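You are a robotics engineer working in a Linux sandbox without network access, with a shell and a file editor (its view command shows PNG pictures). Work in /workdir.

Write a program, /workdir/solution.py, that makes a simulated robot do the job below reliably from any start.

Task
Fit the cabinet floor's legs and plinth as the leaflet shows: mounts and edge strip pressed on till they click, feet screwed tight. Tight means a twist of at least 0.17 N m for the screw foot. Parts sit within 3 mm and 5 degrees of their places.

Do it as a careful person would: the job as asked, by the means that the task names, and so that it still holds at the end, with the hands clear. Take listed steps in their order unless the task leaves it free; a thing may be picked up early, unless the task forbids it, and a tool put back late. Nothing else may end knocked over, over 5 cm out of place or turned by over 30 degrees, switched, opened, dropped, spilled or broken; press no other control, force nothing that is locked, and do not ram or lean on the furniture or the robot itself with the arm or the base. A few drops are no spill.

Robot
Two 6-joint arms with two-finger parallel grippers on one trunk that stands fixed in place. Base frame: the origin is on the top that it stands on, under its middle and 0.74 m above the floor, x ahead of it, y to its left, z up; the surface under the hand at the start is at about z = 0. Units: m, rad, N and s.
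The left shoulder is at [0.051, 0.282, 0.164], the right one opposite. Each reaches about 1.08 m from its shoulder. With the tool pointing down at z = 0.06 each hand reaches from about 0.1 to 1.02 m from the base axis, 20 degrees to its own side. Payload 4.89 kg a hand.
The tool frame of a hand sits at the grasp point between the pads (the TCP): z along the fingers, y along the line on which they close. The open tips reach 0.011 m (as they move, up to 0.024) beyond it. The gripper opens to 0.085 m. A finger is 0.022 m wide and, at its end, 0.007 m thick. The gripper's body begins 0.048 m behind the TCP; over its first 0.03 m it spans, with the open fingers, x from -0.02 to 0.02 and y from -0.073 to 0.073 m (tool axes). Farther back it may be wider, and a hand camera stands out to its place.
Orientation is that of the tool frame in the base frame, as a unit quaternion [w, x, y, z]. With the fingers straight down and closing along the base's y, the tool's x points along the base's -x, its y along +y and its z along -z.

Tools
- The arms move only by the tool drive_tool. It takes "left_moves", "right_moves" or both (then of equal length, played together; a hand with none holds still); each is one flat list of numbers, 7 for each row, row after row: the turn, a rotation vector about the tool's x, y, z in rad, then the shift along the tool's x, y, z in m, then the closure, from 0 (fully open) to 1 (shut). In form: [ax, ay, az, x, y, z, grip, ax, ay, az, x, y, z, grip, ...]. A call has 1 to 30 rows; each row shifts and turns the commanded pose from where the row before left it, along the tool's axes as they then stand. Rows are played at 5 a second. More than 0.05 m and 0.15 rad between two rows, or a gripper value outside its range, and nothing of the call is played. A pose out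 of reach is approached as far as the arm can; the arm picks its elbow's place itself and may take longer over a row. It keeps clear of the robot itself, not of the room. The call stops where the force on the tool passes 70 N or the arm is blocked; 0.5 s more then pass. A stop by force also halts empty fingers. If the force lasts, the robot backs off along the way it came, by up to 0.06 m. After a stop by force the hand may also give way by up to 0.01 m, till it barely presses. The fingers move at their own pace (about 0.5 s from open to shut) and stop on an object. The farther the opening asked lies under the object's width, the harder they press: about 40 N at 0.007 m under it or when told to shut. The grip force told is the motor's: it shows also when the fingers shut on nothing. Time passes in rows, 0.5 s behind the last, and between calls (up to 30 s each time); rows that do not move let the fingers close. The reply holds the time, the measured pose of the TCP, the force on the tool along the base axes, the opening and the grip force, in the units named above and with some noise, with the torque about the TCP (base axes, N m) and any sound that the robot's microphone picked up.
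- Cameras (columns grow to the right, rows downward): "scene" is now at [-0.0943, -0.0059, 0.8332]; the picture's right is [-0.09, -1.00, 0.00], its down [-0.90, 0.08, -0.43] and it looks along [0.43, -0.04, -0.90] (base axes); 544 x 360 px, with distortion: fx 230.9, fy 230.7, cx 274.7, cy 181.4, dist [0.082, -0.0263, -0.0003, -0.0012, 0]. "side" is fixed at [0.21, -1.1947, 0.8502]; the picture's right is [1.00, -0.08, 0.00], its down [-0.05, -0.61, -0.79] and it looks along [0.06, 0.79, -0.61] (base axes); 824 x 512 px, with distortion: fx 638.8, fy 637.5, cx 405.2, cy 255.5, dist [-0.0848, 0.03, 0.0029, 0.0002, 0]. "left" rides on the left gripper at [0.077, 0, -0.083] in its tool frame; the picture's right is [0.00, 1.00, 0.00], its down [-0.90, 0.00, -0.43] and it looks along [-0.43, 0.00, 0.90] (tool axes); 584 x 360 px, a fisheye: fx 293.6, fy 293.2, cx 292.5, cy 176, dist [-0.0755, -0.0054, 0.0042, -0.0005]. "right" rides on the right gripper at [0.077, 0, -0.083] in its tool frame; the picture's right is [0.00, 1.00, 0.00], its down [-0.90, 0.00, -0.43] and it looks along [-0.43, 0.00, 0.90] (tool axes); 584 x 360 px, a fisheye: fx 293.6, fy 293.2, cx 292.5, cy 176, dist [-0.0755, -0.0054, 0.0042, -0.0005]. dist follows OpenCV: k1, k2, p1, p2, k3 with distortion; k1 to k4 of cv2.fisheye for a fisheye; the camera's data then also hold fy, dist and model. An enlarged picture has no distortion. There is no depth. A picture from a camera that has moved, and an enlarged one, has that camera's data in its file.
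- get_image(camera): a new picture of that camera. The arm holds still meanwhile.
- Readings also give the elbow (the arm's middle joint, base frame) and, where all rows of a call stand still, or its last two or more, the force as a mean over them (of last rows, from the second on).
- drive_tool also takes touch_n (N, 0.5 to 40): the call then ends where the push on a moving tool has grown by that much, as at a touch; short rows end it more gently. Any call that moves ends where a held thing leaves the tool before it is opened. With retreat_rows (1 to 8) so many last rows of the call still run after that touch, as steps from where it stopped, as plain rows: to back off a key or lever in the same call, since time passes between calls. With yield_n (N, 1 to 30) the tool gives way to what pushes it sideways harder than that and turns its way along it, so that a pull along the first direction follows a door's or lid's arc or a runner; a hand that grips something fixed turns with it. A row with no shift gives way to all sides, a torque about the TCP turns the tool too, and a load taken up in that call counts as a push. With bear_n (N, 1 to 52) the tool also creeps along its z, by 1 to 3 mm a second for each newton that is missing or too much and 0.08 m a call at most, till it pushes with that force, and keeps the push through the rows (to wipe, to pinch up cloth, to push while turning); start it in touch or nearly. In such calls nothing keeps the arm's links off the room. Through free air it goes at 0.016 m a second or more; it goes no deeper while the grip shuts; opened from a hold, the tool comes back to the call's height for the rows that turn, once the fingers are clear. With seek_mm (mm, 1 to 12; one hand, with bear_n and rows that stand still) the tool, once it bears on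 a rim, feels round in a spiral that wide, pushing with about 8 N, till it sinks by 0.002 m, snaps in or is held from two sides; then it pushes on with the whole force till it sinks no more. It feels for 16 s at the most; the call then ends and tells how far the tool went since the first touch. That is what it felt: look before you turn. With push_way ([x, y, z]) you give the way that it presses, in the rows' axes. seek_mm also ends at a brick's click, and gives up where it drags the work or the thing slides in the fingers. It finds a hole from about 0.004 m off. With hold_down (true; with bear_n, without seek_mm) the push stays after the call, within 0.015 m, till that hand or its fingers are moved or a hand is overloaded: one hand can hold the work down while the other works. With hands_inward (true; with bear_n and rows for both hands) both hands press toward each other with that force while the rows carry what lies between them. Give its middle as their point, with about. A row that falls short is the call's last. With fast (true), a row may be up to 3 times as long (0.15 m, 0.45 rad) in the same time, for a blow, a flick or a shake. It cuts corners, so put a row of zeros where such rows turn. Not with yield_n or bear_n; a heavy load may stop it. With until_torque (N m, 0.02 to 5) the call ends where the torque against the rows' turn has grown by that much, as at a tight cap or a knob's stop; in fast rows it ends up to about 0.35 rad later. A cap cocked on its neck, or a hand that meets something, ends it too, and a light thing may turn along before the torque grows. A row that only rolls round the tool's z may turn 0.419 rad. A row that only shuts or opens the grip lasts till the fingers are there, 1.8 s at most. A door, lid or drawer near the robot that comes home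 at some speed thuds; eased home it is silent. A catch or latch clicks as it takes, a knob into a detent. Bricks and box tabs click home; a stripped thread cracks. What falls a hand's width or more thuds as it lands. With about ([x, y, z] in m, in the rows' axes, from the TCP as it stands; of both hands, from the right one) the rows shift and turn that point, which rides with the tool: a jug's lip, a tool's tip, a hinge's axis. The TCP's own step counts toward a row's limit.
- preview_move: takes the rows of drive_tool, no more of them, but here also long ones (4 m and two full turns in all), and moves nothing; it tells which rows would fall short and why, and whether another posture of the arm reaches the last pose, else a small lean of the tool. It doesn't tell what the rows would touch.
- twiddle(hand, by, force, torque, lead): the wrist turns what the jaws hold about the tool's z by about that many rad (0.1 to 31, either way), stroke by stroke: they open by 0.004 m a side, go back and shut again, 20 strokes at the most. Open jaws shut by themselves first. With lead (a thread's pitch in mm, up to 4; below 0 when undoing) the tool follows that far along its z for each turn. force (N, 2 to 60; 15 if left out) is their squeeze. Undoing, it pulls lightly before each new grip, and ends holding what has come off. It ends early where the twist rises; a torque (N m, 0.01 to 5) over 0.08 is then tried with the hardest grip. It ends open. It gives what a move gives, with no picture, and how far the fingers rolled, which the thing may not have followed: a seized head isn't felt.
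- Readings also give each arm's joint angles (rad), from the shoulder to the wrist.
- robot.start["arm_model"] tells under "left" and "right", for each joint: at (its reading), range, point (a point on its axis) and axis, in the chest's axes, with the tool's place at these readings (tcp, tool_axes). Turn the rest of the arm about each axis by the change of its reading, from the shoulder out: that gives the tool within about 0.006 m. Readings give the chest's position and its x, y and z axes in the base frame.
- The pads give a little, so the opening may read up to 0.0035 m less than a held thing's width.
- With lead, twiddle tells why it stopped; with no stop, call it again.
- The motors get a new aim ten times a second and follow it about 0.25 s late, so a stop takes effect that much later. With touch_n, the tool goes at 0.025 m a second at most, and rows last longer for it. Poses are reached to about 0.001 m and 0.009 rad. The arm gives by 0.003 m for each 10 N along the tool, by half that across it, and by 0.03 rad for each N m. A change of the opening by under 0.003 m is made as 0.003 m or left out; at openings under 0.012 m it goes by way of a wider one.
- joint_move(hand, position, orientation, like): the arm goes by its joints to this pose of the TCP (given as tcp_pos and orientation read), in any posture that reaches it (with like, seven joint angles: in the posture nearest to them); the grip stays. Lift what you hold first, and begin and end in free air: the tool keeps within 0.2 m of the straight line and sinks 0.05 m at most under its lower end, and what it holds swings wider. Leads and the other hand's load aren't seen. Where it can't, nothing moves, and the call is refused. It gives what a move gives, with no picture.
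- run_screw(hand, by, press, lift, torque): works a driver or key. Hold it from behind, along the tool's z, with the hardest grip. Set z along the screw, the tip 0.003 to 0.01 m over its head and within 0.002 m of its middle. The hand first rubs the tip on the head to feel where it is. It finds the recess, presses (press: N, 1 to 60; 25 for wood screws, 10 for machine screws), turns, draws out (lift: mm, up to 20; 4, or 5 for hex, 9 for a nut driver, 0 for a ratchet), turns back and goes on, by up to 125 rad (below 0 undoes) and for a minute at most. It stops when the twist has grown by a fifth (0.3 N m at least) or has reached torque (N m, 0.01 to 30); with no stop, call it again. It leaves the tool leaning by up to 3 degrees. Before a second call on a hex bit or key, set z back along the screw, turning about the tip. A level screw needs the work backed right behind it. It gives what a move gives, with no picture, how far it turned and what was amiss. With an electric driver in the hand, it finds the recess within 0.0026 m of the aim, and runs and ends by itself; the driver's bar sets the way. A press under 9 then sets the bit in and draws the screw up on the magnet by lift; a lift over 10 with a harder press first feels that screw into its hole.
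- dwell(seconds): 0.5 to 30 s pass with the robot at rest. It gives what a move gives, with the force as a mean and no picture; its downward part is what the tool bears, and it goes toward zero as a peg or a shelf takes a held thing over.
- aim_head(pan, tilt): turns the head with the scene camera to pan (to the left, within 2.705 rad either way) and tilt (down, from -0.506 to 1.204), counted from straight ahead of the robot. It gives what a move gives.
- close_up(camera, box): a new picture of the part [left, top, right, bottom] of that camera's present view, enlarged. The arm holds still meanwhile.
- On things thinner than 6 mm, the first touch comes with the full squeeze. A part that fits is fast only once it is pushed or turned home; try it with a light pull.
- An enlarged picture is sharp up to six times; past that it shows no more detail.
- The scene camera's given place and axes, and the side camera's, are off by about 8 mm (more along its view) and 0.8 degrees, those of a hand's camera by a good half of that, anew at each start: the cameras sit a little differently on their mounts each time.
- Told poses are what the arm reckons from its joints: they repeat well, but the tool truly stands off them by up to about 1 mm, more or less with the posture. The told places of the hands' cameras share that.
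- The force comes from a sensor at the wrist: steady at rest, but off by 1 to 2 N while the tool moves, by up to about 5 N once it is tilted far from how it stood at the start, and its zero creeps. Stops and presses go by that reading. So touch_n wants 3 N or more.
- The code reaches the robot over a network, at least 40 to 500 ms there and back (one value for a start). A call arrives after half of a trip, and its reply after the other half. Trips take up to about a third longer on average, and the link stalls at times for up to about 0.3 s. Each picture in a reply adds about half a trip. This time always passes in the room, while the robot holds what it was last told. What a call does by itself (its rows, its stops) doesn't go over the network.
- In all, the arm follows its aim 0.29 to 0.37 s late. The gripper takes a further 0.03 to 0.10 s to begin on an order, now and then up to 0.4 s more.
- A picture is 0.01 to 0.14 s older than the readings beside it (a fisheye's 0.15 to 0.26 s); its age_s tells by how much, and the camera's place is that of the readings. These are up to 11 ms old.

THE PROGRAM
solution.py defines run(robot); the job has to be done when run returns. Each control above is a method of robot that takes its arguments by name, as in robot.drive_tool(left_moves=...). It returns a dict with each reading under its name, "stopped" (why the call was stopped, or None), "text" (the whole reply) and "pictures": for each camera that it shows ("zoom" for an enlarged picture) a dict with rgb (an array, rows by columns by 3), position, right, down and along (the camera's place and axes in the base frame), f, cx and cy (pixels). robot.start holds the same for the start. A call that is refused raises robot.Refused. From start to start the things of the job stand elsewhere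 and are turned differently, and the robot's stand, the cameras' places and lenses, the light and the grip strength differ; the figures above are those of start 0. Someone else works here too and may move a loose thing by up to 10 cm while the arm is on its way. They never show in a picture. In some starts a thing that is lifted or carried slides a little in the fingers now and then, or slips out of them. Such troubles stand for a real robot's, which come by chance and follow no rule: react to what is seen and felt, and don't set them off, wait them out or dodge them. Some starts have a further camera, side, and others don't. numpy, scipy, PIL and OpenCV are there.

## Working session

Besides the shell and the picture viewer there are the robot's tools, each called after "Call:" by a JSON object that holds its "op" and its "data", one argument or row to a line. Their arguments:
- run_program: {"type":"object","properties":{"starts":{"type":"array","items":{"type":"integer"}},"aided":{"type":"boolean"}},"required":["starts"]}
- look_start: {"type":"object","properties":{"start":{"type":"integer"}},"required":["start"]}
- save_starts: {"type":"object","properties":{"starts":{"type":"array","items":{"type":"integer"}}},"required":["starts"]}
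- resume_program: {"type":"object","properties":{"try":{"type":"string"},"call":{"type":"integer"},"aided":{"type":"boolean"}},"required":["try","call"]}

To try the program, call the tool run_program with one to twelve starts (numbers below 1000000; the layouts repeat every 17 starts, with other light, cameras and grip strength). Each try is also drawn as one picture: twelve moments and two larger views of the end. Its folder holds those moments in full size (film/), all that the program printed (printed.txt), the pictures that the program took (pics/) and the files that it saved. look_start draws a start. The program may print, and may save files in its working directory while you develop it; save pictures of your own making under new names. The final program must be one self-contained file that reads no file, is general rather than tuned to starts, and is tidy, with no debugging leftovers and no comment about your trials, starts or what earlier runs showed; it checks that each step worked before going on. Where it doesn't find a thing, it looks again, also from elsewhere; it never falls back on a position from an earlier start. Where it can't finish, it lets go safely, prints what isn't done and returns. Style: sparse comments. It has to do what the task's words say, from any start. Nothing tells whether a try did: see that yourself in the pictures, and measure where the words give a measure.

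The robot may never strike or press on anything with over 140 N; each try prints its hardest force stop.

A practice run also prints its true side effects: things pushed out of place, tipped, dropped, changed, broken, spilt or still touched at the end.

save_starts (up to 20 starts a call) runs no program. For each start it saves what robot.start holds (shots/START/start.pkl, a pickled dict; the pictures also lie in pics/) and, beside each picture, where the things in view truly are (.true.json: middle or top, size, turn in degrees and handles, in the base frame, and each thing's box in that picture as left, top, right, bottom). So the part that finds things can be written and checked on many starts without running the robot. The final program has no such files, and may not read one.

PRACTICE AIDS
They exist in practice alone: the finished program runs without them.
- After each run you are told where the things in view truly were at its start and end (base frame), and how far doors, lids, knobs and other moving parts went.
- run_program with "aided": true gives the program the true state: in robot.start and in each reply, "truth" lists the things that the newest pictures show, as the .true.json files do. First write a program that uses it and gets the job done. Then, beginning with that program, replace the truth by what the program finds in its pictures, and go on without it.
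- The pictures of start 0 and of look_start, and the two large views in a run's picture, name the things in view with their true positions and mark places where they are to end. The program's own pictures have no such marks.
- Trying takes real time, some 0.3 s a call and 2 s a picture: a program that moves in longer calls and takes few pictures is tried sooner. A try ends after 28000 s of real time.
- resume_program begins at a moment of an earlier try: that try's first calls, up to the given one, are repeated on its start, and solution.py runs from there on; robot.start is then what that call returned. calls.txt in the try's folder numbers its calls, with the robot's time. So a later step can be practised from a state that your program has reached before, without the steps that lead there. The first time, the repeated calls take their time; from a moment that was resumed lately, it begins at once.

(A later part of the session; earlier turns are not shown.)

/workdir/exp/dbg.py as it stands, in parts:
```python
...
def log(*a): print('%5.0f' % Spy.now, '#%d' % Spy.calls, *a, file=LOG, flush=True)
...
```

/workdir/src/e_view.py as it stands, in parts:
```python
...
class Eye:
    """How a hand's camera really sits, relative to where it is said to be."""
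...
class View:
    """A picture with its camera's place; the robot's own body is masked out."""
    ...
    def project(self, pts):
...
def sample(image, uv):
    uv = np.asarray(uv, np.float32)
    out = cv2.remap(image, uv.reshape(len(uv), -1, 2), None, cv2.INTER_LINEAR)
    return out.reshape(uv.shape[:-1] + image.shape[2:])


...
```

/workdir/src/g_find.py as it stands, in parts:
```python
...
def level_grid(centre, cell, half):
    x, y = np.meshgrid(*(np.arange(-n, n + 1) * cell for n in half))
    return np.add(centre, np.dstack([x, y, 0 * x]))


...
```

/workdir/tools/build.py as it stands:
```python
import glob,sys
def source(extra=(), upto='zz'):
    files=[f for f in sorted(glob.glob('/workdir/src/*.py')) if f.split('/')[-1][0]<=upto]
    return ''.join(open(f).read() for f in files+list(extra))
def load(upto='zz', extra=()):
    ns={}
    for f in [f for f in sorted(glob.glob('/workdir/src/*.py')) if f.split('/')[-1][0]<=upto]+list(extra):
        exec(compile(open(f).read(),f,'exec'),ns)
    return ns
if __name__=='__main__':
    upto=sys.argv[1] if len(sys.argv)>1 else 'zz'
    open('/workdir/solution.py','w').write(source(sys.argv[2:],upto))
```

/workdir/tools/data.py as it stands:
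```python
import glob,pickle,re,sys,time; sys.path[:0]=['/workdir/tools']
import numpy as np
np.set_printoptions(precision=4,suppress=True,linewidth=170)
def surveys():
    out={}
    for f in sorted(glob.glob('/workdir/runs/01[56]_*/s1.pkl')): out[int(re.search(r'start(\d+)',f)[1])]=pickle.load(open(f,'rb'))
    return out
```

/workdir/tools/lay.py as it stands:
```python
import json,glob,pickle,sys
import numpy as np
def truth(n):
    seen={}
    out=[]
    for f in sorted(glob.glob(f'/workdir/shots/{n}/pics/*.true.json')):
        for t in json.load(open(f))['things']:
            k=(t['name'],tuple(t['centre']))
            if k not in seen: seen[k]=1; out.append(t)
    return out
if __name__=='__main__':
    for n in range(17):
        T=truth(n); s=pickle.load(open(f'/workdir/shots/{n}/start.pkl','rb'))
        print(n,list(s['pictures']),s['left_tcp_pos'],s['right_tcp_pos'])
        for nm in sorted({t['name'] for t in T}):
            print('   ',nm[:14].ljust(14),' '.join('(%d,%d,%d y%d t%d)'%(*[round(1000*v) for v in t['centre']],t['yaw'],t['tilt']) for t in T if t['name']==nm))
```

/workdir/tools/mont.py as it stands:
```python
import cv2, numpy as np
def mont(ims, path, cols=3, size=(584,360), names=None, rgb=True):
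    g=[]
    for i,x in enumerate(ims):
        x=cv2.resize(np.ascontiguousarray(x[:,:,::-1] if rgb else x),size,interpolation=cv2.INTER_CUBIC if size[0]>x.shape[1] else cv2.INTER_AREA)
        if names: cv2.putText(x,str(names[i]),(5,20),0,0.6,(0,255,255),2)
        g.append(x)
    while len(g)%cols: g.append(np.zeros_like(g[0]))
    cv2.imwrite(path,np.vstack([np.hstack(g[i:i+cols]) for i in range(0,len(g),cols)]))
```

```bash
cd /workdir && cat src/j_plan.py src/k_carry.py
```

```text
# ---------------------------------------------------------------- choosing grasps

class Grasps:
    """Tool poses in a thing's frame, all of one width, that keep the hand off the rest of the thing."""

    def __init__(self, kind, width, specs, axes=np.eye(3), seats=True):
        poses, costs = [], []
        for point, across, lean, depth, cost in specs:
            closing = heading(math.radians(across))
            closing, approach = axes @ closing, axes @ rot(closing * math.radians(lean)) @ -Z
            for flip in 1, -1:
                poses.append(pose(frame(approach, flip * closing), point - approach * (tip_reach(width) - depth)))
                costs.append(cost)
        T, keep = np.array(poses), True
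        for back, spare in (0, 0.003), (0.012, 0.006), (0.024, 0.006), (0.04, 0.006):
            balls = hand_balls(width + spare)
            pts = (balls[:, :3] - back * Z) @ T[:, :3, :3].transpose(0, 2, 1) + T[:, None, :3, 3]
            keep &= gaps(kind.solids, pts, balls[:, 3], 0.002).min(1) > 0
        self.width, self.T, self.cost, self.seats = width, T[keep], np.array(costs)[keep], seats


def corner_drop(lean, depth=0.009):
    """How far a leaning fingertip's corner lies beyond the point that is gripped."""
    return depth * abs(math.cos(math.radians(lean))) + 0.011 * abs(math.sin(math.radians(lean)))


def grasp_table():
    """Grasps by kind; those that cannot seat a part only serve to get it out of a tight place."""
    around, skew = range(0, 360, 10), lambda a: abs(math.sin(math.radians(a)))
    along = [(x, lean) for x in np.arange(-0.12, 0.13, 0.03) for lean in (0, 20, -20, 35, -35, 50, -50)]
    on_tube = (0.022, 0.009, 0), (0.034, 0.009, 0.1), (0.043, 0.009, 0.3), (0.02, 0.005, 0.4), (0.034, 0.005, 0.5)
    return {
        MOUNT: [Grasps(MOUNT, 0.034, [((0, 0, 0.0055 + corner_drop(lean)), a, lean, 0.009, 0.3 * skew(a))
                                      for a in around for lean in (0, 15, 28, 38, 46, 54, 62)]),
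                Grasps(MOUNT, 0.034, [((0, 0, z), a, lean, depth, cost + 0.5 * skew(a)) for a in around
                                      for lean in range(65, 150, 10) for z, depth, cost in on_tube], seats=False),
                Grasps(MOUNT, 0.058, [((0, y, z), a, lean, 0.005, 1) for a in (0, 180) for lean in range(35, 160, 10)
                                      for y in (-0.008, 0, 0.008) for z in (-0.002, 0.006)], seats=False),
                Grasps(MOUNT, 0.061, [((x, 0, 0.0195), 90, lean, 0.007, 1.5) for x in (-0.0145, 0.0145)
                                      for lean in range(0, 360, 10)], tipped(90), False),
                Grasps(MOUNT, 0.01, [((x, 0, -0.0065), a, lean, depth, 2 - 100 * depth) for x in (-0.016, 0.016)
                                     for a in around for lean in (150, 160, 170, 180) for depth in (0.0015, 0.003)],
                       seats=False)],
        CLIP: [Grasps(CLIP, 0.044, [((0, 0, min(0.004 + corner_drop(lean), 0.016)), a, lean, 0.009, 0.2 * skew(a))
                                    for a in around for lean in (0, 15, 30, 40, 50)]),
               Grasps(CLIP, 0.044, [((0, 0, 0.011), a, lean, 0.005, 0.5) for a in around
                                    for lean in range(60, 181, 15)], seats=False),
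               Grasps(CLIP, 0.0715, [((0, -0.0138, 0.016), a, lean, 0.007, 0.8) for a in (90, 270)
                                     for lean in range(0, 181, 15)], seats=False),
               Grasps(CLIP, 0.024, [((0, y, 0.018), a, lean, 0.007, 1) for a in (0, 180) for y in (-0.038, -0.052)
                                    for lean in range(0, 181, 15)], seats=False)],
        FOOT: [Grasps(FOOT, 0.0516, [((0, 0, 0.05), a, lean, 0.013, 0.6 * (lean > 0)) for a in around
                                     for lean in (0, 15, 28, 36, 43, 50, 57, 64)]),
               Grasps(FOOT, 0.034, [((0, 0, 0.039 - corner_drop(lean)), a, lean, 0.009, 0.5) for a in around
                                    for lean in (*range(60, 130, 9), 131, 134, 137, 160, 180)], seats=False)],
        BOARD: [Grasps(BOARD, 0.012, [((x, 0, 0.064), 90, lean, 0.012, 12 * abs(x)) for x, lean in along])],
        STRIP: [Grasps(STRIP, 0.0188, [((x, 0, 0.0035 + corner_drop(lean, 0.006)), 90, lean, 0.006, 12 * abs(x))
                                      for x, lean in along]),
                Grasps(STRIP, 0.0188, [((x, 0, 0.0075), 90, lean, 0.003, 1 + 12 * abs(x)) for x in (-0.06, 0, 0.06)
                                      for lean in range(120, 250, 20)], seats=False)],
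    }


class Move:
    """One carry: a hand takes a thing in a grasp and brings it to a target pose."""

    def __init__(self, cost, hand, thing, grasp, width, opening, target):
        self.cost, self.hand, self.thing, self.grasp = cost, hand, thing, grasp
        self.width, self.opening, self.target, self.final = width, opening, target, True


def awkwardness(T):
    """Grows as the tool leans and as its camera sinks to the bench."""
    lean = np.arccos(np.clip(-T[..., 2, 2], -1, 1))
    return lean ** 2 + 1.2 * np.maximum(0.45 - T[..., 2, :3] @ unit(CAMERA[:3, 3]), 0) + np.where(lean > 1.15, np.inf, 0)


STAND_OFF, LIFT = 0.07, 0.08


class Planner(Bench):
    def __init__(self, robot):
        super().__init__(robot)
        self.grasps = grasp_table()

    def tightness(self, hand, T, rise, solids, opening):
        """A cost for each tool pose, from the room along the ways in and up; infinite where there is none."""
        balls, first = hand_balls(opening), hand.solve(T)
        least = np.where(np.isnan(first[:, 0]), -1, 0.012)
        for back, up in (0, 0), (0.02, 0), (0, 0.025), (0.045, 0), (0, rise / 2), (STAND_OFF, 0), (0, rise):
            live = np.flatnonzero(least > 0.0015)
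            P = T[live].copy()
            P[:, :3, 3] += up * Z - back * P[:, :3, 2]
            q = hand.solve(P)
            free = hand.clearance(q, solids, balls, 0.012)
            least[live] = np.minimum(least[live], np.where(np.abs(q - first[live]).max(1) < 1, free, -1))
        return np.where(least > 0.0015, 0.003 / np.maximum(least, 0.0015), np.inf)

    def holds(self, hand, thing, family, poses, costs, rise, spare=0.008):
        """Adds to each grasp's cost that of holding the thing so at each pose; only the cheapest are checked."""
        T = np.array(poses)[:, None] @ family.T
        cost = costs + awkwardness(T)
        for failure in hand.failures:
            alike = (T[..., :3, :3] * failure[:3, :3]).sum((-1, -2)) > 2.8
            cost += 1.5 * (alike & (np.linalg.norm(T[..., :3, 3] - failure[:3, 3], axis=-1) < 0.02))
        live = np.isfinite(cost)
        q = hand.solve(T[live])
        effort = 0.03 * np.abs(q - hand.q).sum(1) + 0.1 * (3 - hand.sign * q[:, 5]) * (thing.kind is FOOT and rise > LIFT)
        cost[live] += np.nan_to_num(effort, nan=np.inf)
        cost[cost.argsort(1).argsort(1) >= max(900 // len(T), 5)] = np.inf
        live = np.isfinite(cost)
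        cost[live] += self.tightness(hand, T[live], rise, self.solids(hand, [thing]), family.width + spare)
        return cost

    def families(self, thing, seating):
        return [(hand, family) for hand in self.hands for family in self.grasps[thing.kind] if family.seats or not seating]

    def moves(self, thing, targets, rise, seating):
        """For each target pose, the best way to carry the thing there in one grasp, or None."""
        best, spares = [None] * len(targets), (0.014, 0.007)
        for hand, family in self.families(thing, seating):
            picks = np.vstack([self.holds(hand, thing, family, [thing.T], family.cost + 0.006 / s, LIFT, s) for s in spares])
            costs = self.holds(hand, thing, family, targets, picks.min(0), rise)
            for n, (k, cost) in enumerate(zip(costs.argmin(1), costs.min(1))):
                if cost < (best[n].cost if best[n] else np.inf):
                    opening = family.width + spares[picks[:, k].argmin()]
                    best[n] = Move(cost, hand, thing, family.T[k], family.width, opening, targets[n])
        return best

    def free_poses(self, thing, rests):
        """Poses in which a thing would lie clear of all else on the bench, at the roomiest places."""
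        grid, size = level_grid((0.42, 0, 0.012), 0.02, (12, 34)).reshape(-1, 3), thing.kind.radius
        solids = self.blockers([thing]) + self.fixtures + [s for hand in self.hands for s in hand.base()]
        room = np.minimum(gaps(solids, grid, most=0.12), -self.top.distance(grid) - 0.03)
        worth, poses = np.where(room > min(size, 0.05) + 0.015, room + 0.1 - 0.05 * np.abs(grid[:, 1]), -1), []
        while len(poses) < 72 * len(rests) and worth.max() > 0:
            spot = grid[worth.argmax()]
            worth[np.linalg.norm(grid - spot, axis=1) < 0.12] = -1
            for T in (moved(spin(k * math.pi / 6) @ rest, spot * (1, 1, 0)) for rest in rests for k in range(12)):
                pts = thing.kind.balls(T)[:, :3]
                if size < 0.05 or min(gaps(solids, pts).min(), -self.top.distance(pts).max() - 0.01) > 0.02:
                    poses.append(T)
        return poses

    def detour(self, thing, targets, rise, coming=()):
        """A move that sets the thing down elsewhere, from where it is easier to carry to a target past coming things."""
        poses = self.free_poses(thing, thing.kind.stable)
        moves = [m for m in self.moves(thing, poses, LIFT, False) if m] if poses else []
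        if not moves:
            return None
        onward, present = np.array([20 - 5 * m.target[2, 2] for m in moves]), self.things
        self.things = [*present, *coming]
        for hand, family in self.families(thing, True) if targets else []:
            costs = self.holds(hand, thing, family, targets, family.cost + 0.4, rise).min(0)
            costs = self.holds(hand, thing, family, [m.target for m in moves], costs, LIFT, 0.014)
            onward = np.minimum(onward, costs.min(1))
        self.things = present
        for move, rest in zip(moves, onward):
            move.cost, move.final = move.cost + rest, False
        return min(moves, key=lambda m: m.cost)

    def plan(self, things, targets, rise):
        """The next move toward bringing one of the things to one of the targets."""
        moves = [m for thing in things for m in self.moves(thing, targets, rise, True) if m]
        for thing in things:
            if min([m.cost for m in moves if m.final] + [m.cost - 3 for m in moves if not m.final], default=9) > 3.5:
                moves += filter(None, [self.detour(thing, targets, rise)])
        return min(moves, key=lambda m: m.cost, default=None)


# ---------------------------------------------------------------- picking up and setting down

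SQUEEZE = 0.008
SMALL_HOLD = np.array([0.01, 0.025, 0.025, 0.0015, 0.0015, 0.0005])
LONG_HOLD = np.array([0.01, 0.03, 0.04, 0.001, 0.002, 0.0005])
WIDER = np.array([1, 3, 3, 2, 2, 1])


class Carrier(Planner):
    def __init__(self, robot):
        super().__init__(robot)
        self.lost = []

    def lose(self, thing, where):
        self.things.remove(thing)
        self.lost.append((thing.kind, where * (1, 1, 0)))
        self.views = []

    def inspect(self, thing, view):
        """Checks a resting thing against a new picture and corrects its pose."""
        known = [t for t in self.things if t is not thing]
        seen = alone = refine(thing, [view], self.top, known)
        if thing.views:
            seen = refine(thing, [view] + thing.views[:4], self.top, known)
        if seen is alone or seen.score < SURE - 0.07 or seen.backing < max(0.5, alone.backing - 0.12):
            if alone.score < SURE:
                return self.review(thing, [view])
            seen = alone
        thing.T, thing.views = seen.T, seen.views

    def review(self, thing, views):
        """Works out afresh, from two close views, how a thing lies."""
        for _ in range(2 - len(views)):
            views += filter(None, [self.look(thing.centre(), 0.17 + thing.kind.radius, unlike=views, but=[thing])])
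        seen = identify(thing.kind, views, self.top, [t for t in self.things if t is not thing], thing.T)
        if seen.score < SURE - 0.1:
            self.lose(thing, thing.centre())
            raise Setback(f"a {thing.kind.name} is not where it was")
        thing.T, thing.views = seen.T, seen.views

    def fits(self, hand, T, but):
        return hand.clearance(hand.solve(T), self.solids(hand, but), hand_balls(hand.gap))[0] > -0.0005

    def take(self, move):
        """Picks a thing up; False if it lies otherwise than the move was planned for."""
        hand, thing = move.hand, move.thing
        planned = thing.T @ move.grasp
        stand_off = planned @ shift(z=-STAND_OFF), [planned, moved(planned, Z * LIFT)]
        hand.opening, hand.aim = move.opening, planned
        self.go(hand, *stand_off)
        self.inspect(thing, hand.picture())
        T = thing.T @ move.grasp
        dist, angle = apart(planned, T)
        if dist > 0.012 or angle > 0.2 or not self.fits(hand, T, [thing]):
            hand.aim = None
            return False
        self.go(hand, *stand_off)
        self.views, thing.views = [], []
        self.close_on(hand, thing, T, move.width)
        hand.load, hand.origin, hand.aim, hand.exit = thing, thing.T, move.target @ move.grasp, moved(T, Z * LIFT)
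        hand.leave()
        return True

    def close_on(self, hand, thing, T, width):
        """Moves in from a stand-off and grips."""
        hand.exit, opening = hand.T, hand.opening
        hand.move(T @ shift(z=-0.05))
        if hand.feel(T, 6) and apart(hand.T, T)[0] > 0.002:
            raise Setback(f"the fingers met something on the way to a {thing.kind.name}")
        hand.zero()
        hand.grip(width - SQUEEZE)
        if abs(hand.gap - width + 0.001) > 0.0035:
            hand.grip(opening)
            raise Setback(f"a {thing.kind.name} was not gripped well")
        hand.hold = inv(hand.T) @ thing.T

    def reach(self, thing, family, poses):
        """Brings a hand above the handiest of some tool poses at a thing; returns the hand and that pose."""
        costs = [self.holds(hand, thing, family, poses, family.cost, LIFT, 0).max(0) for hand in self.hands]
        if not np.isfinite(costs).any():
            raise NoWay(f"there is no room to push on the {thing.kind.name}")
        n, k = np.unravel_index(np.argmin(costs), np.shape(costs))
        hand, T = self.hands[n], poses[0] @ family.T[k]
        hand.opening = family.width
        self.go(hand, moved(T, LIFT * Z), [P @ family.T[k] for P in poses])
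        hand.exit = hand.T
        hand.move(moved(T, 0.025 * Z))
        hand.zero()
        return hand, T

    def watch(self, hand):
        """The hands that see a held thing, once the other one has gone to see it from the side."""
        other, thing = hand.other, hand.load
        postures = hand.solve([hand.T, hand.exit, hand.T @ shift(z=-STAND_OFF), moved(hand.T, Z * -0.04)])
        solids = self.solids(other) + [s for q in postures if not np.isnan(q[0]) for s in hand.occupied(q)]
        screens = self.solids(other, [thing]) + hand.shape(False)
        pts = apply(thing.T, np.vstack(thing.kind.corners))
        pts, options = pts[::1 + len(pts) // 20], []
        for extra in 0, 0.08, 0.16:
            q, back = self.vantages(other, thing.centre(), 0.21 + 0.7 * thing.kind.radius + extra, solids, lowest=0.3)
            cameras = other.links(q)[0] @ CAMERA
            unseen = hidden(np.tile(pts, (len(q), 1)), np.repeat(cameras[:, :3, 3], len(pts), 0), screens)
            ahead = (pts - cameras[:, None, :3, 3]) @ cameras[:, :3, :3]
            unseen = (unseen.reshape(-1, len(pts)) | (ahead[..., 1] > 0.15 * ahead[..., 2])).mean(1)
            effort = np.abs((q - other.q) * (1, 1, 0.8, 0.6, 0.6, 0.5)).sum(1)
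            options += zip(6 * unseen - 3 * np.abs(back @ hand.T[:3, 1]) + 0.1 * effort + 8 * extra, q)
        return [hand] + [other] * any(self.drive(other, q) for _, q in sorted(options, key=lambda o: o[0])[:3])

    def check_hold(self, hand, views):
        """Measures how the thing sits between the fingers; a big turn or slide is believed only if it shows clearly."""
        thing, T = hand.load, hand.T
        if hand.dropped():
            raise Setback(f"a {thing.kind.name} slipped out")
        spread, turn = (LONG_HOLD, 0.05) if thing.kind.radius > 0.1 else (SMALL_HOLD, 0.2)
        axes, down = frame(T[:3, 1], thing.T[:3, 2] + 0.01 * T[:3, 2]), T[:3, :3].T @ -Z * (1, 0, 1)
        slips = [(angle, drop, 0.1 + 0.15 * bool(angle) + 14 * abs(drop))
                 for angle in (0, turn, -turn) for drop in (0, 0.006, -0.006, 0.012)]
        blockers, best = self.blockers([thing]), (0.25, thing.T)
        for angle, drop, doubt in [(0, 0, 0)] + slips:
            trial = Thing(thing.kind, T @ pose(rot(Y * angle), drop * down) @ hand.hold)
            score = support(fit([trial], views, blockers, spread * (WIDER if doubt else 1), 0.005, axes))
            best = max(best, (score - doubt, trial.T), key=lambda b: b[0])
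            if doubt and best[0] > 0.6:
                break
        thing.T, hand.hold = best[1], inv(T) @ best[1]
        return best[0]

    def let_go(self, hand):
        hand.grip(hand.opening + SQUEEZE + 0.01, 2)
        hand.load, hand.aim, hand.exit = None, None, hand.T @ shift(z=-STAND_OFF)
        hand.leave()

    def set_down(self, hand, target):
        thing, T = hand.load, target @ inv(hand.hold)
        self.go(hand, moved(T, Z * LIFT), [T])
        self.check_hold(hand, [hand.picture()])
        T = target @ inv(hand.hold)
        if not self.fits(hand, T, []):
            T = moved(hand.T, Z * -LIFT)
        hand.exit = hand.T
        hand.move(moved(T, Z * 0.03))
        hand.zero()
        hand.feel(moved(T, Z * -0.006), 4, 0.003)
        hand.relax()
        self.let_go(hand)
        thing.T = moved(target, (thing.centre() - apply(target, thing.kind.middle)) * (1, 1, 0))
        self.inspect(thing, self.note(hand.picture()))

    def recover(self):
        """Brings the hands back into free air, empty."""
        for hand in self.hands:
            if hand.aim is not None:
                hand.failures, hand.aim = hand.failures + [hand.aim], None
            if hand.load and hand.dropped():
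                self.lose(hand.load, hand.T[:3, 3])
                hand.load = None
            if not hand.load and hand.gap > hand.opening + 0.0015:
                hand.grip(hand.gap + 0.008, 2)
            if hand.exit is not None:
                hand.relax()
                hand.leave()
        for hand in self.hands:
            if hand.load:
                self.set_down(hand, self.refuge(hand))

    def refuge(self, hand):
        """A pose on the bench in which the hand can leave what it holds; failing that, the one it came from."""
        kind = hand.load.kind
        poses = self.free_poses(hand.load, kind.stable if kind.radius > 0.05 else kind.rests[:5]) + [hand.origin]
        T = np.array(poses) @ inv(hand.hold)
        cost = awkwardness(T) + self.tightness(hand, T, LIFT, self.solids(hand), hand.gap + 0.008)
        cost[-1] = -1 if kind is BOARD else min(cost[-1], 99)
        return poses[cost.argmin()]
```

Call:
{"op": "save_starts", "data": {
  "starts": [5020,5021,5022,5023,5024,5025,5026,5027,5028,5029,5030,5031,5032,5033,5034,5035,5036,5037,5038,5039]
}}

```text
shots/5020: start.pkl, pics/000_scene.true.json, pics/000_right.true.json, pics/000_left.true.json, pics/000_side.true.json
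shots/5021: start.pkl, pics/000_scene.true.json, pics/000_right.true.json, pics/000_left.true.json, pics/000_side.true.json
shots/5022: start.pkl, pics/000_scene.true.json, pics/000_right.true.json, pics/000_left.true.json, pics/000_side.true.json
shots/5023: start.pkl, pics/000_scene.true.json, pics/000_right.true.json, pics/000_left.true.json, pics/000_side.true.json
shots/5024: start.pkl, pics/000_scene.true.json, pics/000_right.true.json, pics/000_left.true.json, pics/000_side.true.json
shots/5025: start.pkl, pics/000_scene.true.json, pics/000_right.true.json, pics/000_left.true.json, pics/000_side.true.json
shots/5026: start.pkl, pics/000_scene.true.json, pics/000_right.true.json, pics/000_left.true.json, pics/000_side.true.json
shots/5027: start.pkl, pics/000_scene.true.json, pics/000_right.true.json, pics/000_left.true.json, pics/000_side.true.json
shots/5028: start.pkl, pics/000_scene.true.json, pics/000_right.true.json, pics/000_left.true.json, pics/000_side.true.json
shots/5029: start.pkl, pics/000_scene.true.json, pics/000_right.true.json, pics/000_left.true.json, pics/000_side.true.json
shots/5030: start.pkl, pics/000_scene.true.json, pics/000_right.true.json, pics/000_left.true.json, pics/000_side.true.json
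shots/5031: start.pkl, pics/000_scene.true.json, pics/000_right.true.json, pics/000_left.true.json, pics/000_side.true.json
shots/5032: start.pkl, pics/000_scene.true.json, pics/000_right.true.json, pics/000_left.true.json, pics/000_side.true.json
shots/5033: start.pkl, pics/000_scene.true.json, pics/000_right.true.json, pics/000_left.true.json, pics/000_side.true.json
shots/5034: start.pkl, pics/000_scene.true.json, pics/000_right.true.json, pics/000_left.true.json, pics/000_side.true.json
shots/5035: start.pkl, pics/000_scene.true.json, pics/000_right.true.json, pics/000_left.true.json, pics/000_side.true.json
shots/5036: start.pkl, pics/000_scene.true.json, pics/000_right.true.json, pics/000_left.true.json, pics/000_side.true.json
shots/5037: start.pkl, pics/000_scene.true.json, pics/000_right.true.json, pics/000_left.true.json, pics/000_side.true.json
shots/5038: start.pkl, pics/000_scene.true.json, pics/000_right.true.json, pics/000_left.true.json, pics/000_side.true.json
shots/5039: start.pkl, pics/000_scene.true.json, pics/000_right.true.json, pics/000_left.true.json, pics/000_side.true.json
```

Call:
{"op": "save_starts", "data": {
  "starts": [5040,5041,5042,5043,5044,5045,5046,5047,5048,5049,5050,5051,5052,5053,5054,5055,5056,5057,5058,5059]
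}}

```text
shots/5040: start.pkl, pics/000_scene.true.json, pics/000_right.true.json, pics/000_left.true.json, pics/000_side.true.json
shots/5041: start.pkl, pics/000_scene.true.json, pics/000_right.true.json, pics/000_left.true.json, pics/000_side.true.json
shots/5042: start.pkl, pics/000_scene.true.json, pics/000_right.true.json, pics/000_left.true.json, pics/000_side.true.json
shots/5043: start.pkl, pics/000_scene.true.json, pics/000_right.true.json, pics/000_left.true.json, pics/000_side.true.json
shots/5044: start.pkl, pics/000_scene.true.json, pics/000_right.true.json, pics/000_left.true.json, pics/000_side.true.json
shots/5045: start.pkl, pics/000_scene.true.json, pics/000_right.true.json, pics/000_left.true.json, pics/000_side.true.json
shots/5046: start.pkl, pics/000_scene.true.json, pics/000_right.true.json, pics/000_left.true.json, pics/000_side.true.json
shots/5047: start.pkl, pics/000_scene.true.json, pics/000_right.true.json, pics/000_left.true.json, pics/000_side.true.json
shots/5048: start.pkl, pics/000_scene.true.json, pics/000_right.true.json, pics/000_left.true.json, pics/000_side.true.json
shots/5049: start.pkl, pics/000_scene.true.json, pics/000_right.true.json, pics/000_left.true.json, pics/000_side.true.json
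shots/5050: start.pkl, pics/000_scene.true.json, pics/000_right.true.json, pics/000_left.true.json, pics/000_side.true.json
shots/5051: start.pkl, pics/000_scene.true.json, pics/000_right.true.json, pics/000_left.true.json, pics/000_side.true.json
shots/5052: start.pkl, pics/000_scene.true.json, pics/000_right.true.json, pics/000_left.true.json, pics/000_side.true.json
shots/5053: start.pkl, pics/000_scene.true.json, pics/000_right.true.json, pics/000_left.true.json, pics/000_side.true.json
shots/5054: start.pkl, pics/000_scene.true.json, pics/000_right.true.json, pics/000_left.true.json, pics/000_side.true.json
shots/5055: start.pkl, pics/000_scene.true.json, pics/000_right.true.json, pics/000_left.true.json, pics/000_side.true.json
shots/5056: start.pkl, pics/000_scene.true.json, pics/000_right.true.json, pics/000_left.true.json, pics/000_side.true.json
shots/5057: start.pkl, pics/000_scene.true.json, pics/000_right.true.json, pics/000_left.true.json, pics/000_side.true.json
shots/5058: start.pkl, pics/000_scene.true.json, pics/000_right.true.json, pics/000_left.true.json, pics/000_side.true.json
shots/5059: start.pkl, pics/000_scene.true.json, pics/000_right.true.json, pics/000_left.true.json, pics/000_side.true.json
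```

```bash
cd /workdir && cat src/l_job.py
```

```text
# ---------------------------------------------------------------- the job

TIGHT, HEAD = 0.23, 0.0516
PLINTH, STRIP_SEAT = np.array([0, -0.0902, 0.0083]), 0.066
SLIDING = np.array([0.003, 0.003, 0.05, 0.005, 0.005, 0.0008])
TIPPING = np.array([0.03, 0.003, 0.005, 0.003, 0.002, 0.0007])


class Slot:
    """A part's place in the panel's frame; entry is how far above it the part first meets its mate."""

    def __init__(self, kind, place, entry, spins):
        self.kind, self.entry, self.part, self.done = kind, entry, None, False
        self.turned, self.pops = 0.0, None
        self.places = [shift(*place) @ spin(2 * math.pi * k / spins) for k in range(spins)]
        self.place = self.places[0]


class Job(Carrier):
    def __init__(self, robot):
        super().__init__(robot)
        self.board, self.strip = Slot(BOARD, PLINTH, 0.0265, 2), Slot(STRIP, PLINTH + STRIP_SEAT * Z, 0.0125, 2)
        self.feet = [Slot(FOOT, (x, y, 0.034), 0.016, 24) for x, y in SEATS]
        self.steps = [[Slot(MOUNT, (x, y, 0), 0.011, 2) for x, y in SEATS],
                      [Slot(CLIP, (x, y, 0.0045), 0.0455, 1) for x, y in SEATS[:2]],
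                      self.feet, [self.board], [self.strip]]
        self.slots = [slot for step in self.steps for slot in step]
        self.upright = False

    @property
    def up(self):
        return self.panel.T[:3, 2]

    def assembly(self):
        return [self.panel] + [slot.part for slot in self.slots if slot.part]

    def loose(self, *kinds):
        return [t for t in self.things if t.kind in kinds and t not in self.assembly()]

    def arrange(self):
        for slot in self.slots:
            if slot.part:
                slot.part.T = self.panel.T @ slot.place

    def follow_panel(self, views):
        body, before = [t for t in self.assembly() if t.kind in (PANEL, MOUNT, FOOT)], self.panel.T
        for reach in 0.005, 0.015:
            score = support(fit(body, views, self.blockers(body), SLIDING, reach))
            if score < 0.6:
                self.panel.T = before
            self.arrange()
            if score >= 0.6:
                return True
        return False

    def track(self, views):
        """Follows the panel, which slides a little whenever it is worked on, and looks for it if it has gone."""
        if not self.follow_panel(views):
            self.views = []
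            for _ in range(2):
                self.look(self.panel.T[:3, 3] + 0.04 * Z, 0.38, unlike=self.views, but=self.assembly())
            others = [t for t in self.things if t not in self.assembly()]
            for seen in [] if self.follow_panel(self.views) else find(PANEL, self.views, self.top, others, 1)[:1]:
                self.panel.T = min(seen.T, seen.T @ spin(math.pi), key=lambda T: apart(T, self.panel.T)[1])
                self.arrange()
                self.follow_panel(self.views)
            raise Setback("the panel was not where it had been")

    def low_side(self, afresh):
        """The side to which the panel tips, in its own frame, or None if it lies level."""
        if afresh:
            self.views, body = [], self.assembly()
            for _ in range(3):
                self.look(self.panel.centre(), 0.3, unlike=self.views, but=body)
            for reach in 0.01, 0.004:
                fit(body, self.views, self.blockers(body), LOOSE, reach)
            self.track(self.views)
        side = min((X, -X, Y, -Y), key=lambda way: self.panel.T[2, :3] @ way)
        return side if self.panel.T[2, :3] @ side < -0.012 else None

    def free_slide(self, side):
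        """The longest shift of the panel away from one of its sides that leaves room for the other things."""
        rim = np.vstack([t.kind.balls(t.T) for t in self.assembly()])[:, :3]
        solids = self.blockers(self.assembly()) + self.fixtures + POST + [s for h in self.hands for s in h.base()]
        small = [s for t in self.loose(MOUNT, CLIP, FOOT) for s in t.solids()]
        ways = [far * spin(yaw_of(self.panel.T) + turn)[:3, :3] @ -side
                for far in (0.08, 0.06, 0.045) for turn in (0, 0.15, -0.15, 0.3, -0.3)]
        return next((way for way in ways if gaps(small, rim + way).min() > 0.03
                     and min(gaps(solids, rim + t * way).min() for t in (0.5, 1)) > 0.002), None)

    def level_panel(self):
        """A panel that tips over the mat's edge is pushed onto the mat, for the plinth needs it level."""
        for afresh in False, True:
            side = self.low_side(afresh)
            way = None if side is None else self.free_slide(side)
            if way is None:
                return
        edge, gap = side * (0.169, 0.119, 0) - 0.01 * Z, 0.008 * unit(way)
        tips = Grasps(PANEL, 0.06, [(edge, 90 * abs(side[0]), lean, 0, 0) for lean in (0, 12, -12, 24, -24)])
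        hand, T = self.reach(self.panel, tips, [self.panel.T, moved(self.panel.T, way / 2)])
        if hand.feel(T, 5):
            raise Setback("the fingers met something beside the panel")
        hand.feel(moved(T, gap + way), 30)
        slid = hand.T[:3, 3] - T[:3, 3] - gap
        self.panel.T, hand.exit = moved(self.panel.T, slid), moved(hand.exit, slid)
        self.arrange()
        hand.move(moved(T, slid), 0.004)
        hand.leave()
        self.low_side(True)

    def track_plinth(self, hands):
        """Measures how the board stands in its clips, which can tip on the mounts; the strip's place follows it."""
        slots, trials, views = [slot for slot in (self.board, self.strip) if slot.part], [], []
        for _ in range(2):
            views += filter(None, [self.look(slots[-1].part.centre(), 0.28, hands, views, self.assembly())])
        self.track(views)
        blockers, foot = self.blockers([slot.part for slot in slots]), self.panel.T @ shift(*PLINTH)
        for lean in -0.03, 0.02, 0.07, 0.12, 0.17:
            T = foot @ pose(rot(X * lean))
            body = [Thing(BOARD, T), Thing(STRIP, T @ shift(z=STRIP_SEAT))][:len(slots)]
            trials.append((support(fit(body, views, blockers, TIPPING, 0.004, self.panel.T[:3, :3])), body[0].T))
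        score, T = max(trials, key=lambda trial: trial[0])
        if score < 0.5:
            raise Setback("the plinth is not in its clips")
        self.board.place = inv(self.panel.T) @ T
        self.strip.places = [self.board.place @ shift(z=STRIP_SEAT) @ spin(turn) for turn in (0, math.pi)]
        self.strip.place = self.strip.places[0]
        self.arrange()
        return score

    # ------------------------------------------------------------ joining

    def line_up(self, hand, slot, target):
        """Brings the held part to just above its place, correcting by eye."""
        slot.place = min(slot.places, key=lambda place: apart(self.panel.T @ place, target)[1])
        goal = lambda height: self.panel.T @ shift(z=height) @ slot.place @ inv(hand.hold)
        self.go(hand, goal(slot.entry + 0.06), [goal(0)])
        self.track([hand.picture()])
        hand.exit = hand.T
        hand.feel(goal(slot.entry + 0.025), 6, 0.005)
        watchers = self.watch(hand)
        for _ in range(4):
            views = [h.picture() for h in watchers]
            self.follow_panel(views)
            self.check_hold(hand, views)
            T = goal(slot.entry + 0.007)
            if np.isnan(hand.solve(goal(0))[0, 0]) or not self.fits(hand, T, []):
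                raise Setback(f"the {slot.kind.name} has shifted too far in the fingers")
            dist, angle = apart(hand.T, T)
            hand.move(T, 0.01)
            if dist < 0.0015 and angle < 0.03:
                break
        hand.zero()

    def height(self, hand, slot):
        """How far the held part is above its place."""
        return (inv(self.panel.T @ slot.place) @ hand.T @ hand.hold)[2, 3]

    def lower(self, hand, slot, height, force=5):
        hand.feel(moved(hand.T, self.up * (height - self.height(hand, slot))), force, 0.003)
        return self.height(hand, slot)

    def sink(self, hand, slot, height, **options):
        """Presses lightly until the held part is down at a height or sinks no more."""
        before = self.height(hand, slot)
        for _ in range(6):
            hand.press(10, -self.up, **options)
            now = self.height(hand, slot)
            if now < height or now > before - 0.002:
                return now
            before = now
        return before

    def click_in(self, hand, slot):
        self.lower(hand, slot, slot.entry - 0.004)
        snaps = self.state["snaps"]
        if self.sink(hand, slot, 0.005) > slot.entry - 0.004:
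            hand.press(20, -self.up, seek_mm=4)
        for force in 32, 42, 52:
            if self.state["snaps"] == snaps and -0.004 < self.height(hand, slot) < slot.entry - 0.003:
                hand.press(force, -self.up, 8)
        hand.relax()
        return self.state["snaps"] > snaps

    def cap(self, hand, slot):
        """Once the strip has been pressed hard it is never lifted again, for the board might come with it."""
        self.lower(hand, slot, slot.entry - 0.004)
        if self.sink(hand, slot, 0.0038, yield_n=2) > 0.0038:
            hand.press(12, -self.up, seek_mm=4)
            if self.sink(hand, slot, 0.0038, yield_n=2) > 0.0038:
                return False
        self.bear_on_strip(hand, [32])
        hand.hold = inv(hand.T) @ moved(hand.T @ hand.hold, -self.up * self.height(hand, slot))
        return True

    def slide_on(self, hand, slot):
        if self.lower(hand, slot, -0.001) > 0.002 and self.sink(hand, slot, 0.002) > slot.entry - 0.004:
            hand.press(12, -self.up, seek_mm=3)
        if 0.002 < self.height(hand, slot) < slot.entry - 0.004:
            self.sink(hand, slot, 0.002)
        hand.relax()
        return self.height(hand, slot) < 0.003

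    def drop_in(self, hand, slot):
        """A foot is let go just above its thread, which would jerk the mount loose if the foot were held."""
        return self.lower(hand, slot, 0.0138, 4) < 0.0148

    def seat(self, hand, slot, target):
        engage = {MOUNT: self.click_in, CLIP: self.slide_on, FOOT: self.drop_in, BOARD: self.slide_on, STRIP: self.cap}
        for _ in range(3):
            self.line_up(hand, slot, target)
            if engage[slot.kind](hand, slot):
                break
            hand.relax()
            hand.leave()
            if slot.kind is STRIP:
                self.track_plinth([hand.other])
        else:
            raise Setback(f"a {slot.kind.name} did not go in")
        slot.part, slot.done, hand.load = hand.load, slot.kind is not FOOT, None
        if slot.kind is FOOT:
            slot.place, slot.turned = shift(z=0.012) @ slot.place, 0.0
        if slot.kind is STRIP and self.unsnapped() <= 0:
            self.straighten(hand)
        else:
            hand.relax()
        self.withdraw(hand)

    def withdraw(self, hand):
        self.arrange()
        self.let_go(hand)
        self.track([hand.picture()])

    # ------------------------------------------------------------ the plinth

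    def bear_on_strip(self, hand, forces):
        """Pushes the strip toward the bases of the mounts; a push straight down would lever them out."""
        snaps, aim = self.state["snaps"], (0, SEATS[0][1] - 0.017, 0)
        way = unit(apply(self.panel.T, aim) - apply(self.panel.T @ self.strip.place, (0, 0, 0.015)))
        for force in forces:
            if self.state["snaps"] == snaps:
                hand.press(force, way, 8, yield_n=2)
        if self.state["snaps"] > snaps:
            self.strip.pops = self.state["pops"]
        hand.press(2, -self.up, 8, yield_n=2)

    def press_strip(self):
        """Presses the strip home with the fingertips."""
        self.track_plinth(self.hands)
        tips = Grasps(STRIP, 0, [((x, 0, 0.019), a, 0, 0, 12 * abs(x)) for x in (0, 0.03, -0.03) for a in (0, 90)])
        hand, T = self.reach(self.strip.part, tips, [self.strip.part.T])
        if hand.feel(moved(T, -0.01 * Z), 4, 0.003):
            self.bear_on_strip(hand, [12, 32, 42])
        hand.leave()

    def straighten(self, hand):
        """Draws the gripped plinth outward until the clips' rings bear on the mounts, and eases its weight onto
        them there; let go in any other way, it tips the clips."""
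        hand.exit = hand.T @ shift(z=-STAND_OFF)
        end = spin(math.pi * ((self.panel.T[:3, 0] @ (hand.T @ hand.hold)[:3, 0]) < 0))
        grasp = shift(z=STRIP_SEAT) @ end @ inv(hand.hold)
        goal = lambda out, lean: self.panel.T @ shift(*PLINTH + (0, -out, 0.0025)) @ pose(rot(X * -lean)) @ grasp
        hand.move(goal(0, 0), 0.001, 3)
        hand.zero()
        hand.move(goal(0.003, 0.05), 0.001)
        hand.move(goal(0.003, 0.025), 0.001, 3)
        down = hand.T[:3, :3].T @ -self.up
        for _ in range(15):
            if hand.push() @ down < -2.6:
                break
            hand.rows([(0, 0, 0, *0.0004 * down)] + [np.zeros(6)] * 3)

    def true_up(self):
        """Checks that the plinth stands upright, and grips it again if it does not."""
        self.track_plinth(self.hands)
        off, lean = apart(self.board.place @ shift(z=0.039), shift(*PLINTH + 0.039 * Z))
        self.upright, strip = off < 0.003 and lean < 0.04, self.strip.part
        if not self.upright:
            move = self.moves(strip, [strip.T], LIFT, True)[0]
            if not move:
                raise NoWay("there is no room to grip the plinth")
            hand, T = move.hand, strip.T @ move.grasp @ shift(z=0.004)
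            hand.opening = move.opening
            self.go(hand, T @ shift(z=-STAND_OFF), [T])
            self.close_on(hand, strip, T, move.width)
            self.straighten(hand)
            self.withdraw(hand)

    # ------------------------------------------------------------ the feet

    def free_arc(self, hand, foot, T, depth):
        """Postures along the longest tightening stroke about a tool pose that is free down to a depth."""
        rolls = np.linspace(hand.high[5], hand.low[5], 60)[::hand.sign]
        levels = [np.fmax(*hand.solve([moved(T, Z * -down) @ spin(a) for a in (0, 1)])) for down in (0, depth)]
        postures = np.repeat(np.array(levels)[:, None], 60, 1)
        postures[..., 5] = rolls
        free = (hand.clearance(postures, self.solids(hand, [foot]), hand_balls(0.064)).reshape(2, -1) > 0.004).all(0)
        edges = np.flatnonzero(np.diff(np.r_[0, free, 0])).reshape(-1, 2)
        first, last = max(edges, key=lambda e: e[1] - e[0], default=(0, 0))
        return postures[0, first:last]

    def hover(self, foot, depth, turning):
        """Brings a hand straight above a foot in its mount; returns it, its free stroke and its grip on the head."""
        grasp = self.grasps[FOOT][0].T[0]
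        arcs = [(self.free_arc(hand, foot, foot.T @ grasp, depth), hand) for hand in self.hands]
        arc, hand = max(arcs, key=lambda a: len(a[0]) - 2 * np.abs(a[0][:1] - a[1].q)[:, :3].sum())
        if len(arc) < (8 if turning else 1):
            raise NoWay("there is no room to grip a foot")
        postures = arc[1:-1:6] if turning else arc[len(arc) // 2:][:1]
        grasp = inv(foot.T) @ hand.tool(postures[0])
        hand.opening = 0.066
        self.go(hand, foot.T @ grasp @ shift(z=-0.055), [hand.tool(q) for q in postures])
        self.track([hand.picture()])
        return hand, arc, foot.T @ grasp

    def screw(self, slot):
        """A foot that has not been turned yet counts as loose until it is felt in its mount."""
        foot, fresh = slot.part, slot.turned == 0
        hand, arc, T = self.hover(foot, 0.015, True)
        slot.part = None if fresh else foot
        self.close_on(hand, foot, T, HEAD)
        slot.part = foot
        while not self.stroke(hand, slot, hand.sign * (hand.q[5] - arc[-1, 5])):
            if slot.turned > 24:
                slot.part = None if fresh and T[2, 3] - hand.T[2, 3] < 0.003 else foot
                raise Setback("a foot turns without getting tight")
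            spring = hand.push() * GIVE * Z
            hand.grip(0.064)
            hand.rows([(0, 0, 0, *spring)])
            hand.roll(hand.sign * (hand.q[5] - arc[0, 5]), rest=1)
            hand.grip(HEAD - SQUEEZE)
        slot.place, slot.done = shift(z=0.034 - slot.place[2, 3]) @ slot.place, True
        self.withdraw(hand)

    def stroke(self, hand, slot, angle):
        """Turns the gripped foot by up to an angle, slowly near the end of its thread; tells whether it is tight.
        The push is kept until the fingers open, so that the mount cannot rise."""
        angle = min(angle, max(24.1 - slot.turned, 0.5))
        fast = float(np.clip(17.0 - slot.turned, 0, max(angle, 0)))
        for part, step, force in (fast, 0.25, 8), (angle - fast, 0.08, 10):
            if part > 0.05:
                before = hand.q[5]
                stopped = hand.roll(part, step, bear_n=force, until_torque=0.16)
                slot.turned += hand.sign * (before - hand.q[5])
                if stopped and self.tighten(hand):
                    return True
        return False

    def tighten(self, hand):
        twists = []
        for _ in range(7):
            hand.roll(0.04, 0.02, 2, bear_n=10)
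            twists.append(hand.twist())
            if len(twists) > 2 and np.mean(twists[-3:]) > TIGHT:
                return True
        return False

    def unsnapped(self):
        fitted = sum(slot.done for slot in self.slots if slot.kind in (MOUNT, STRIP))
        return fitted - self.state["snaps"] + self.state["pops"]

    def relatch(self, slot):
        """A mount that has popped takes again once the fingers, reaching past its foot, lift it and push it home."""
        hand, _, T = self.hover(slot.part, 0.04, False)
        hand.exit = hand.T
        hand.move(T @ shift(z=-0.01))
        hand.feel(T @ shift(z=0.04), 4)
        hand.zero()
        hand.grip(HEAD - SQUEEZE)
        hand.move(moved(hand.T, 0.0035 * self.up), 0.001, 3)
        for force in 8, 18, 25, 32:
            if self.unsnapped() > 0 or force < 10:
                hand.press(force, -self.up, 6, yield_n=1)
        hand.press(2, -self.up, 6, yield_n=1)
        slot.pops = self.state["pops"]
        hand.grip(0.07, 2)
        hand.move(T)
        self.withdraw(hand)

    def secure(self, near):
        """Goes over the push fits, the nearest first, until as many have snapped home as there should be."""
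        for slot in sorted(self.feet + [self.strip], key=lambda slot: apart(slot.place, near.place)[0]):
            if slot.done and self.unsnapped() > 0 and slot.pops != self.state["pops"]:
                self.press_strip() if slot is self.strip else self.relatch(slot)

    # ------------------------------------------------------------ the order of work

    def carry(self, move, slot):
        if not self.take(move):
            return False
        if move.final:
            self.seat(move.hand, slot, move.target)
        else:
            self.set_down(move.hand, move.target)
        return True

    def next_move(self, slot):
        """The move that brings a part nearer to a slot, or else one that gets another part out of the way."""
        things, rise = self.loose(slot.kind), slot.entry + 0.06
        targets = [self.panel.T @ place for place in slot.places]
        others = self.loose(MOUNT, CLIP, FOOT, STRIP)
        space = np.vstack([slot.kind.balls(moved(targets[0], Z * up))[:, :3] for up in (0, 0.02, 0.04)])
        for thing in others:
            if gaps(thing.solids(), space).min() < 0.005 or self.panel.solids()[0].distance(thing.centre() * (1, 1, 0.3)) < 0:
                return self.plan([thing], targets, rise) if thing in things else self.detour(thing, [], rise)
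        move = self.plan(things, targets, rise)
        places = np.array([t.centre() for t in things] + [targets[0][:3, 3]])
        for thing in sorted(others, key=lambda t: gaps(t.solids(), places, most=0.3).min())[:0 if move else 6]:
            self.things.remove(thing)
            helps = thing not in things and self.plan(things, targets, rise)
            self.things.append(thing)
            move = helps and self.detour(thing, [], rise)
            if move:
                break
        return move

    def free_strip(self):
        """Moves the strip early if the board, once it is fitted, would make it hard to pick up."""
        board = Thing(BOARD, self.panel.T @ self.board.place @ pose(rot(X * 0.12), (0, -0.004, 0)))
        targets, rise = [board.T @ shift(z=STRIP_SEAT) @ spin(turn) for turn in (0, math.pi)], self.strip.entry + 0.06
        for _ in range(3):
            strip = self.locate(STRIP)[0]
            self.things.append(board)
            costs = [move.cost for move in self.moves(strip, targets, rise, True) if move]
            self.things.remove(board)
            move = min(costs, default=9) > 2.6 and self.detour(strip, targets, rise, [board])
            if not move or self.carry(move, self.strip):
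                break

    def locate(self, kind):
        """The loose things of a kind, once whatever has gone missing has been looked for."""
        while self.lost:
            self.search(*self.lost.pop(), looks=8)
        if not self.loose(kind):
            self.search(kind, self.panel.centre())
        if not self.loose(kind):
            raise Setback(f"a {kind.name} was not found")
        return self.loose(kind)

    def advance(self, slot):
        """Makes one move toward filling a slot."""
        if not slot.part:
            things = self.locate(slot.kind)
            move = self.next_move(slot)
            if not move:
                for thing in things:
                    self.review(thing, [])
                raise NoWay(f"no way was found to move a {slot.kind.name}")
            self.carry(move, slot)
        if slot.part and not slot.done:
            self.screw(slot)

    def persist(self, action, finished=None, tries=3):
        """Repeats an action, recovering from setbacks, until it has led to its end or else has run through once."""
        for _ in range(tries):
            if finished and finished():
                break
            try:
                self.recover()
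                action()
                if not finished:
                    break
            except Setback as setback:
                print(f"Setback: {setback}")

    def fill(self, slot):
        self.persist(lambda: self.advance(slot), lambda: slot.done, 10)
        return slot.done

    def check(self, slot):
        """Makes good what the last step may have disturbed."""
        for _ in range(3 if self.strip.done else 1):
            self.persist(lambda: self.secure(slot), lambda: self.unsnapped() <= 0)
            if self.strip.done:
                self.upright = False
                self.persist(self.true_up, lambda: self.upright, 7)
            elif self.board.done:
                self.persist(lambda: self.track_plinth(self.hands))
            if self.unsnapped() <= 0:
                break

    def work(self):
        self.survey()
        for step in self.steps:
            if not self.board.done:
                self.persist(self.level_panel)
            if self.board in step:
                self.persist(self.free_strip)
            away = lambda slot: min(np.linalg.norm((self.panel.T @ slot.place)[:3, 3] - h.shoulder) for h in self.hands)
            for slot in sorted(step, key=away, reverse=True):
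                if not self.fill(slot):
                    return
                self.check(slot)

    def finish(self):
        for hand in self.hands:
            self.persist(lambda: self.park(hand))

    def faults(self):
        faults = [f"a {slot.kind.name} is not fitted" for slot in self.slots if not slot.done]
        faults += ["a mount or the strip has not clicked home"] * (self.unsnapped() > 0)
        return faults + ["the plinth does not stand true"] * (self.strip.done and not self.upright)


def run(robot):
    job = Job(robot)
    for part in job.work, job.finish:
        try:
            part()
        except (Setback, robot.Refused) as setback:
            print(f"Stopped: {setback}")
    print("Not done: " + "; ".join(job.faults()) if job.faults() else "All parts are fitted.")
```

```bash
cd /workdir && ls shots | wc -l && cat > exp/c1.py <<'EOF'
import sys,pickle,glob; sys.path[:0]=['/workdir/tools']
from dev import *
np.set_printoptions(precision=2,suppress=True,linewidth=170)
rows=[];ims=[];names=[]
for n in list(range(17))+list(range(5000,5060)):
    st=pickle.load(open(f'shots/{n}/start.pkl','rb'))
    for side in 'left','right':
        p=st['pictures'][side]; v=View(p,Eye())
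        r,g,b=cv2.split(np.log(v.rgb+4)); sh=np.dstack([g,r-g,g-b])
        grid=level_grid((0.45,0.3*(1 if side=='left' else -1),0),0.005,(50,50)).reshape(-1,3); uv=v.project(grid); ok=(sample(v.open,uv)>0.99)&(uv[:,1]<215)
        s=sample(sh,uv[ok]); s=s[s[:,0]>4.4]
        # warm half
        w=s[:,1]+s[:,2]; m=s[np.abs(w-np.quantile(w,0.8))<0.06]
        rows.append((n,side,len(s),*np.median(m,0))); ims.append(np.asarray(p['rgb'])); names.append('%d%s %.2f %.2f'%(n,side[0],*np.median(m,0)[1:]))
A=np.array([r[3:] for r in rows]); print(np.quantile(A,[0,.01,.05,.25,.5,.75,.95,.99,1],axis=0))
d=np.linalg.norm(A[:,1:]-np.median(A[:,1:],0),axis=1); o=np.argsort(-d)[:20]
mont([ims[k] for k in o],'v/a.png',cols=5,size=(350,216),names=[names[k] for k in o])
EOF
OMP_NUM_THREADS=1 python exp/c1.py
```

```text
77
[[4.71 0.01 0.07]
 [4.91 0.07 0.14]
 [5.   0.07 0.18]
 [5.1  0.12 0.22]
 [5.17 0.14 0.24]
 [5.25 0.15 0.27]
 [5.35 0.18 0.3 ]
 [5.45 0.2  0.31]
 [5.48 0.22 0.32]]
```

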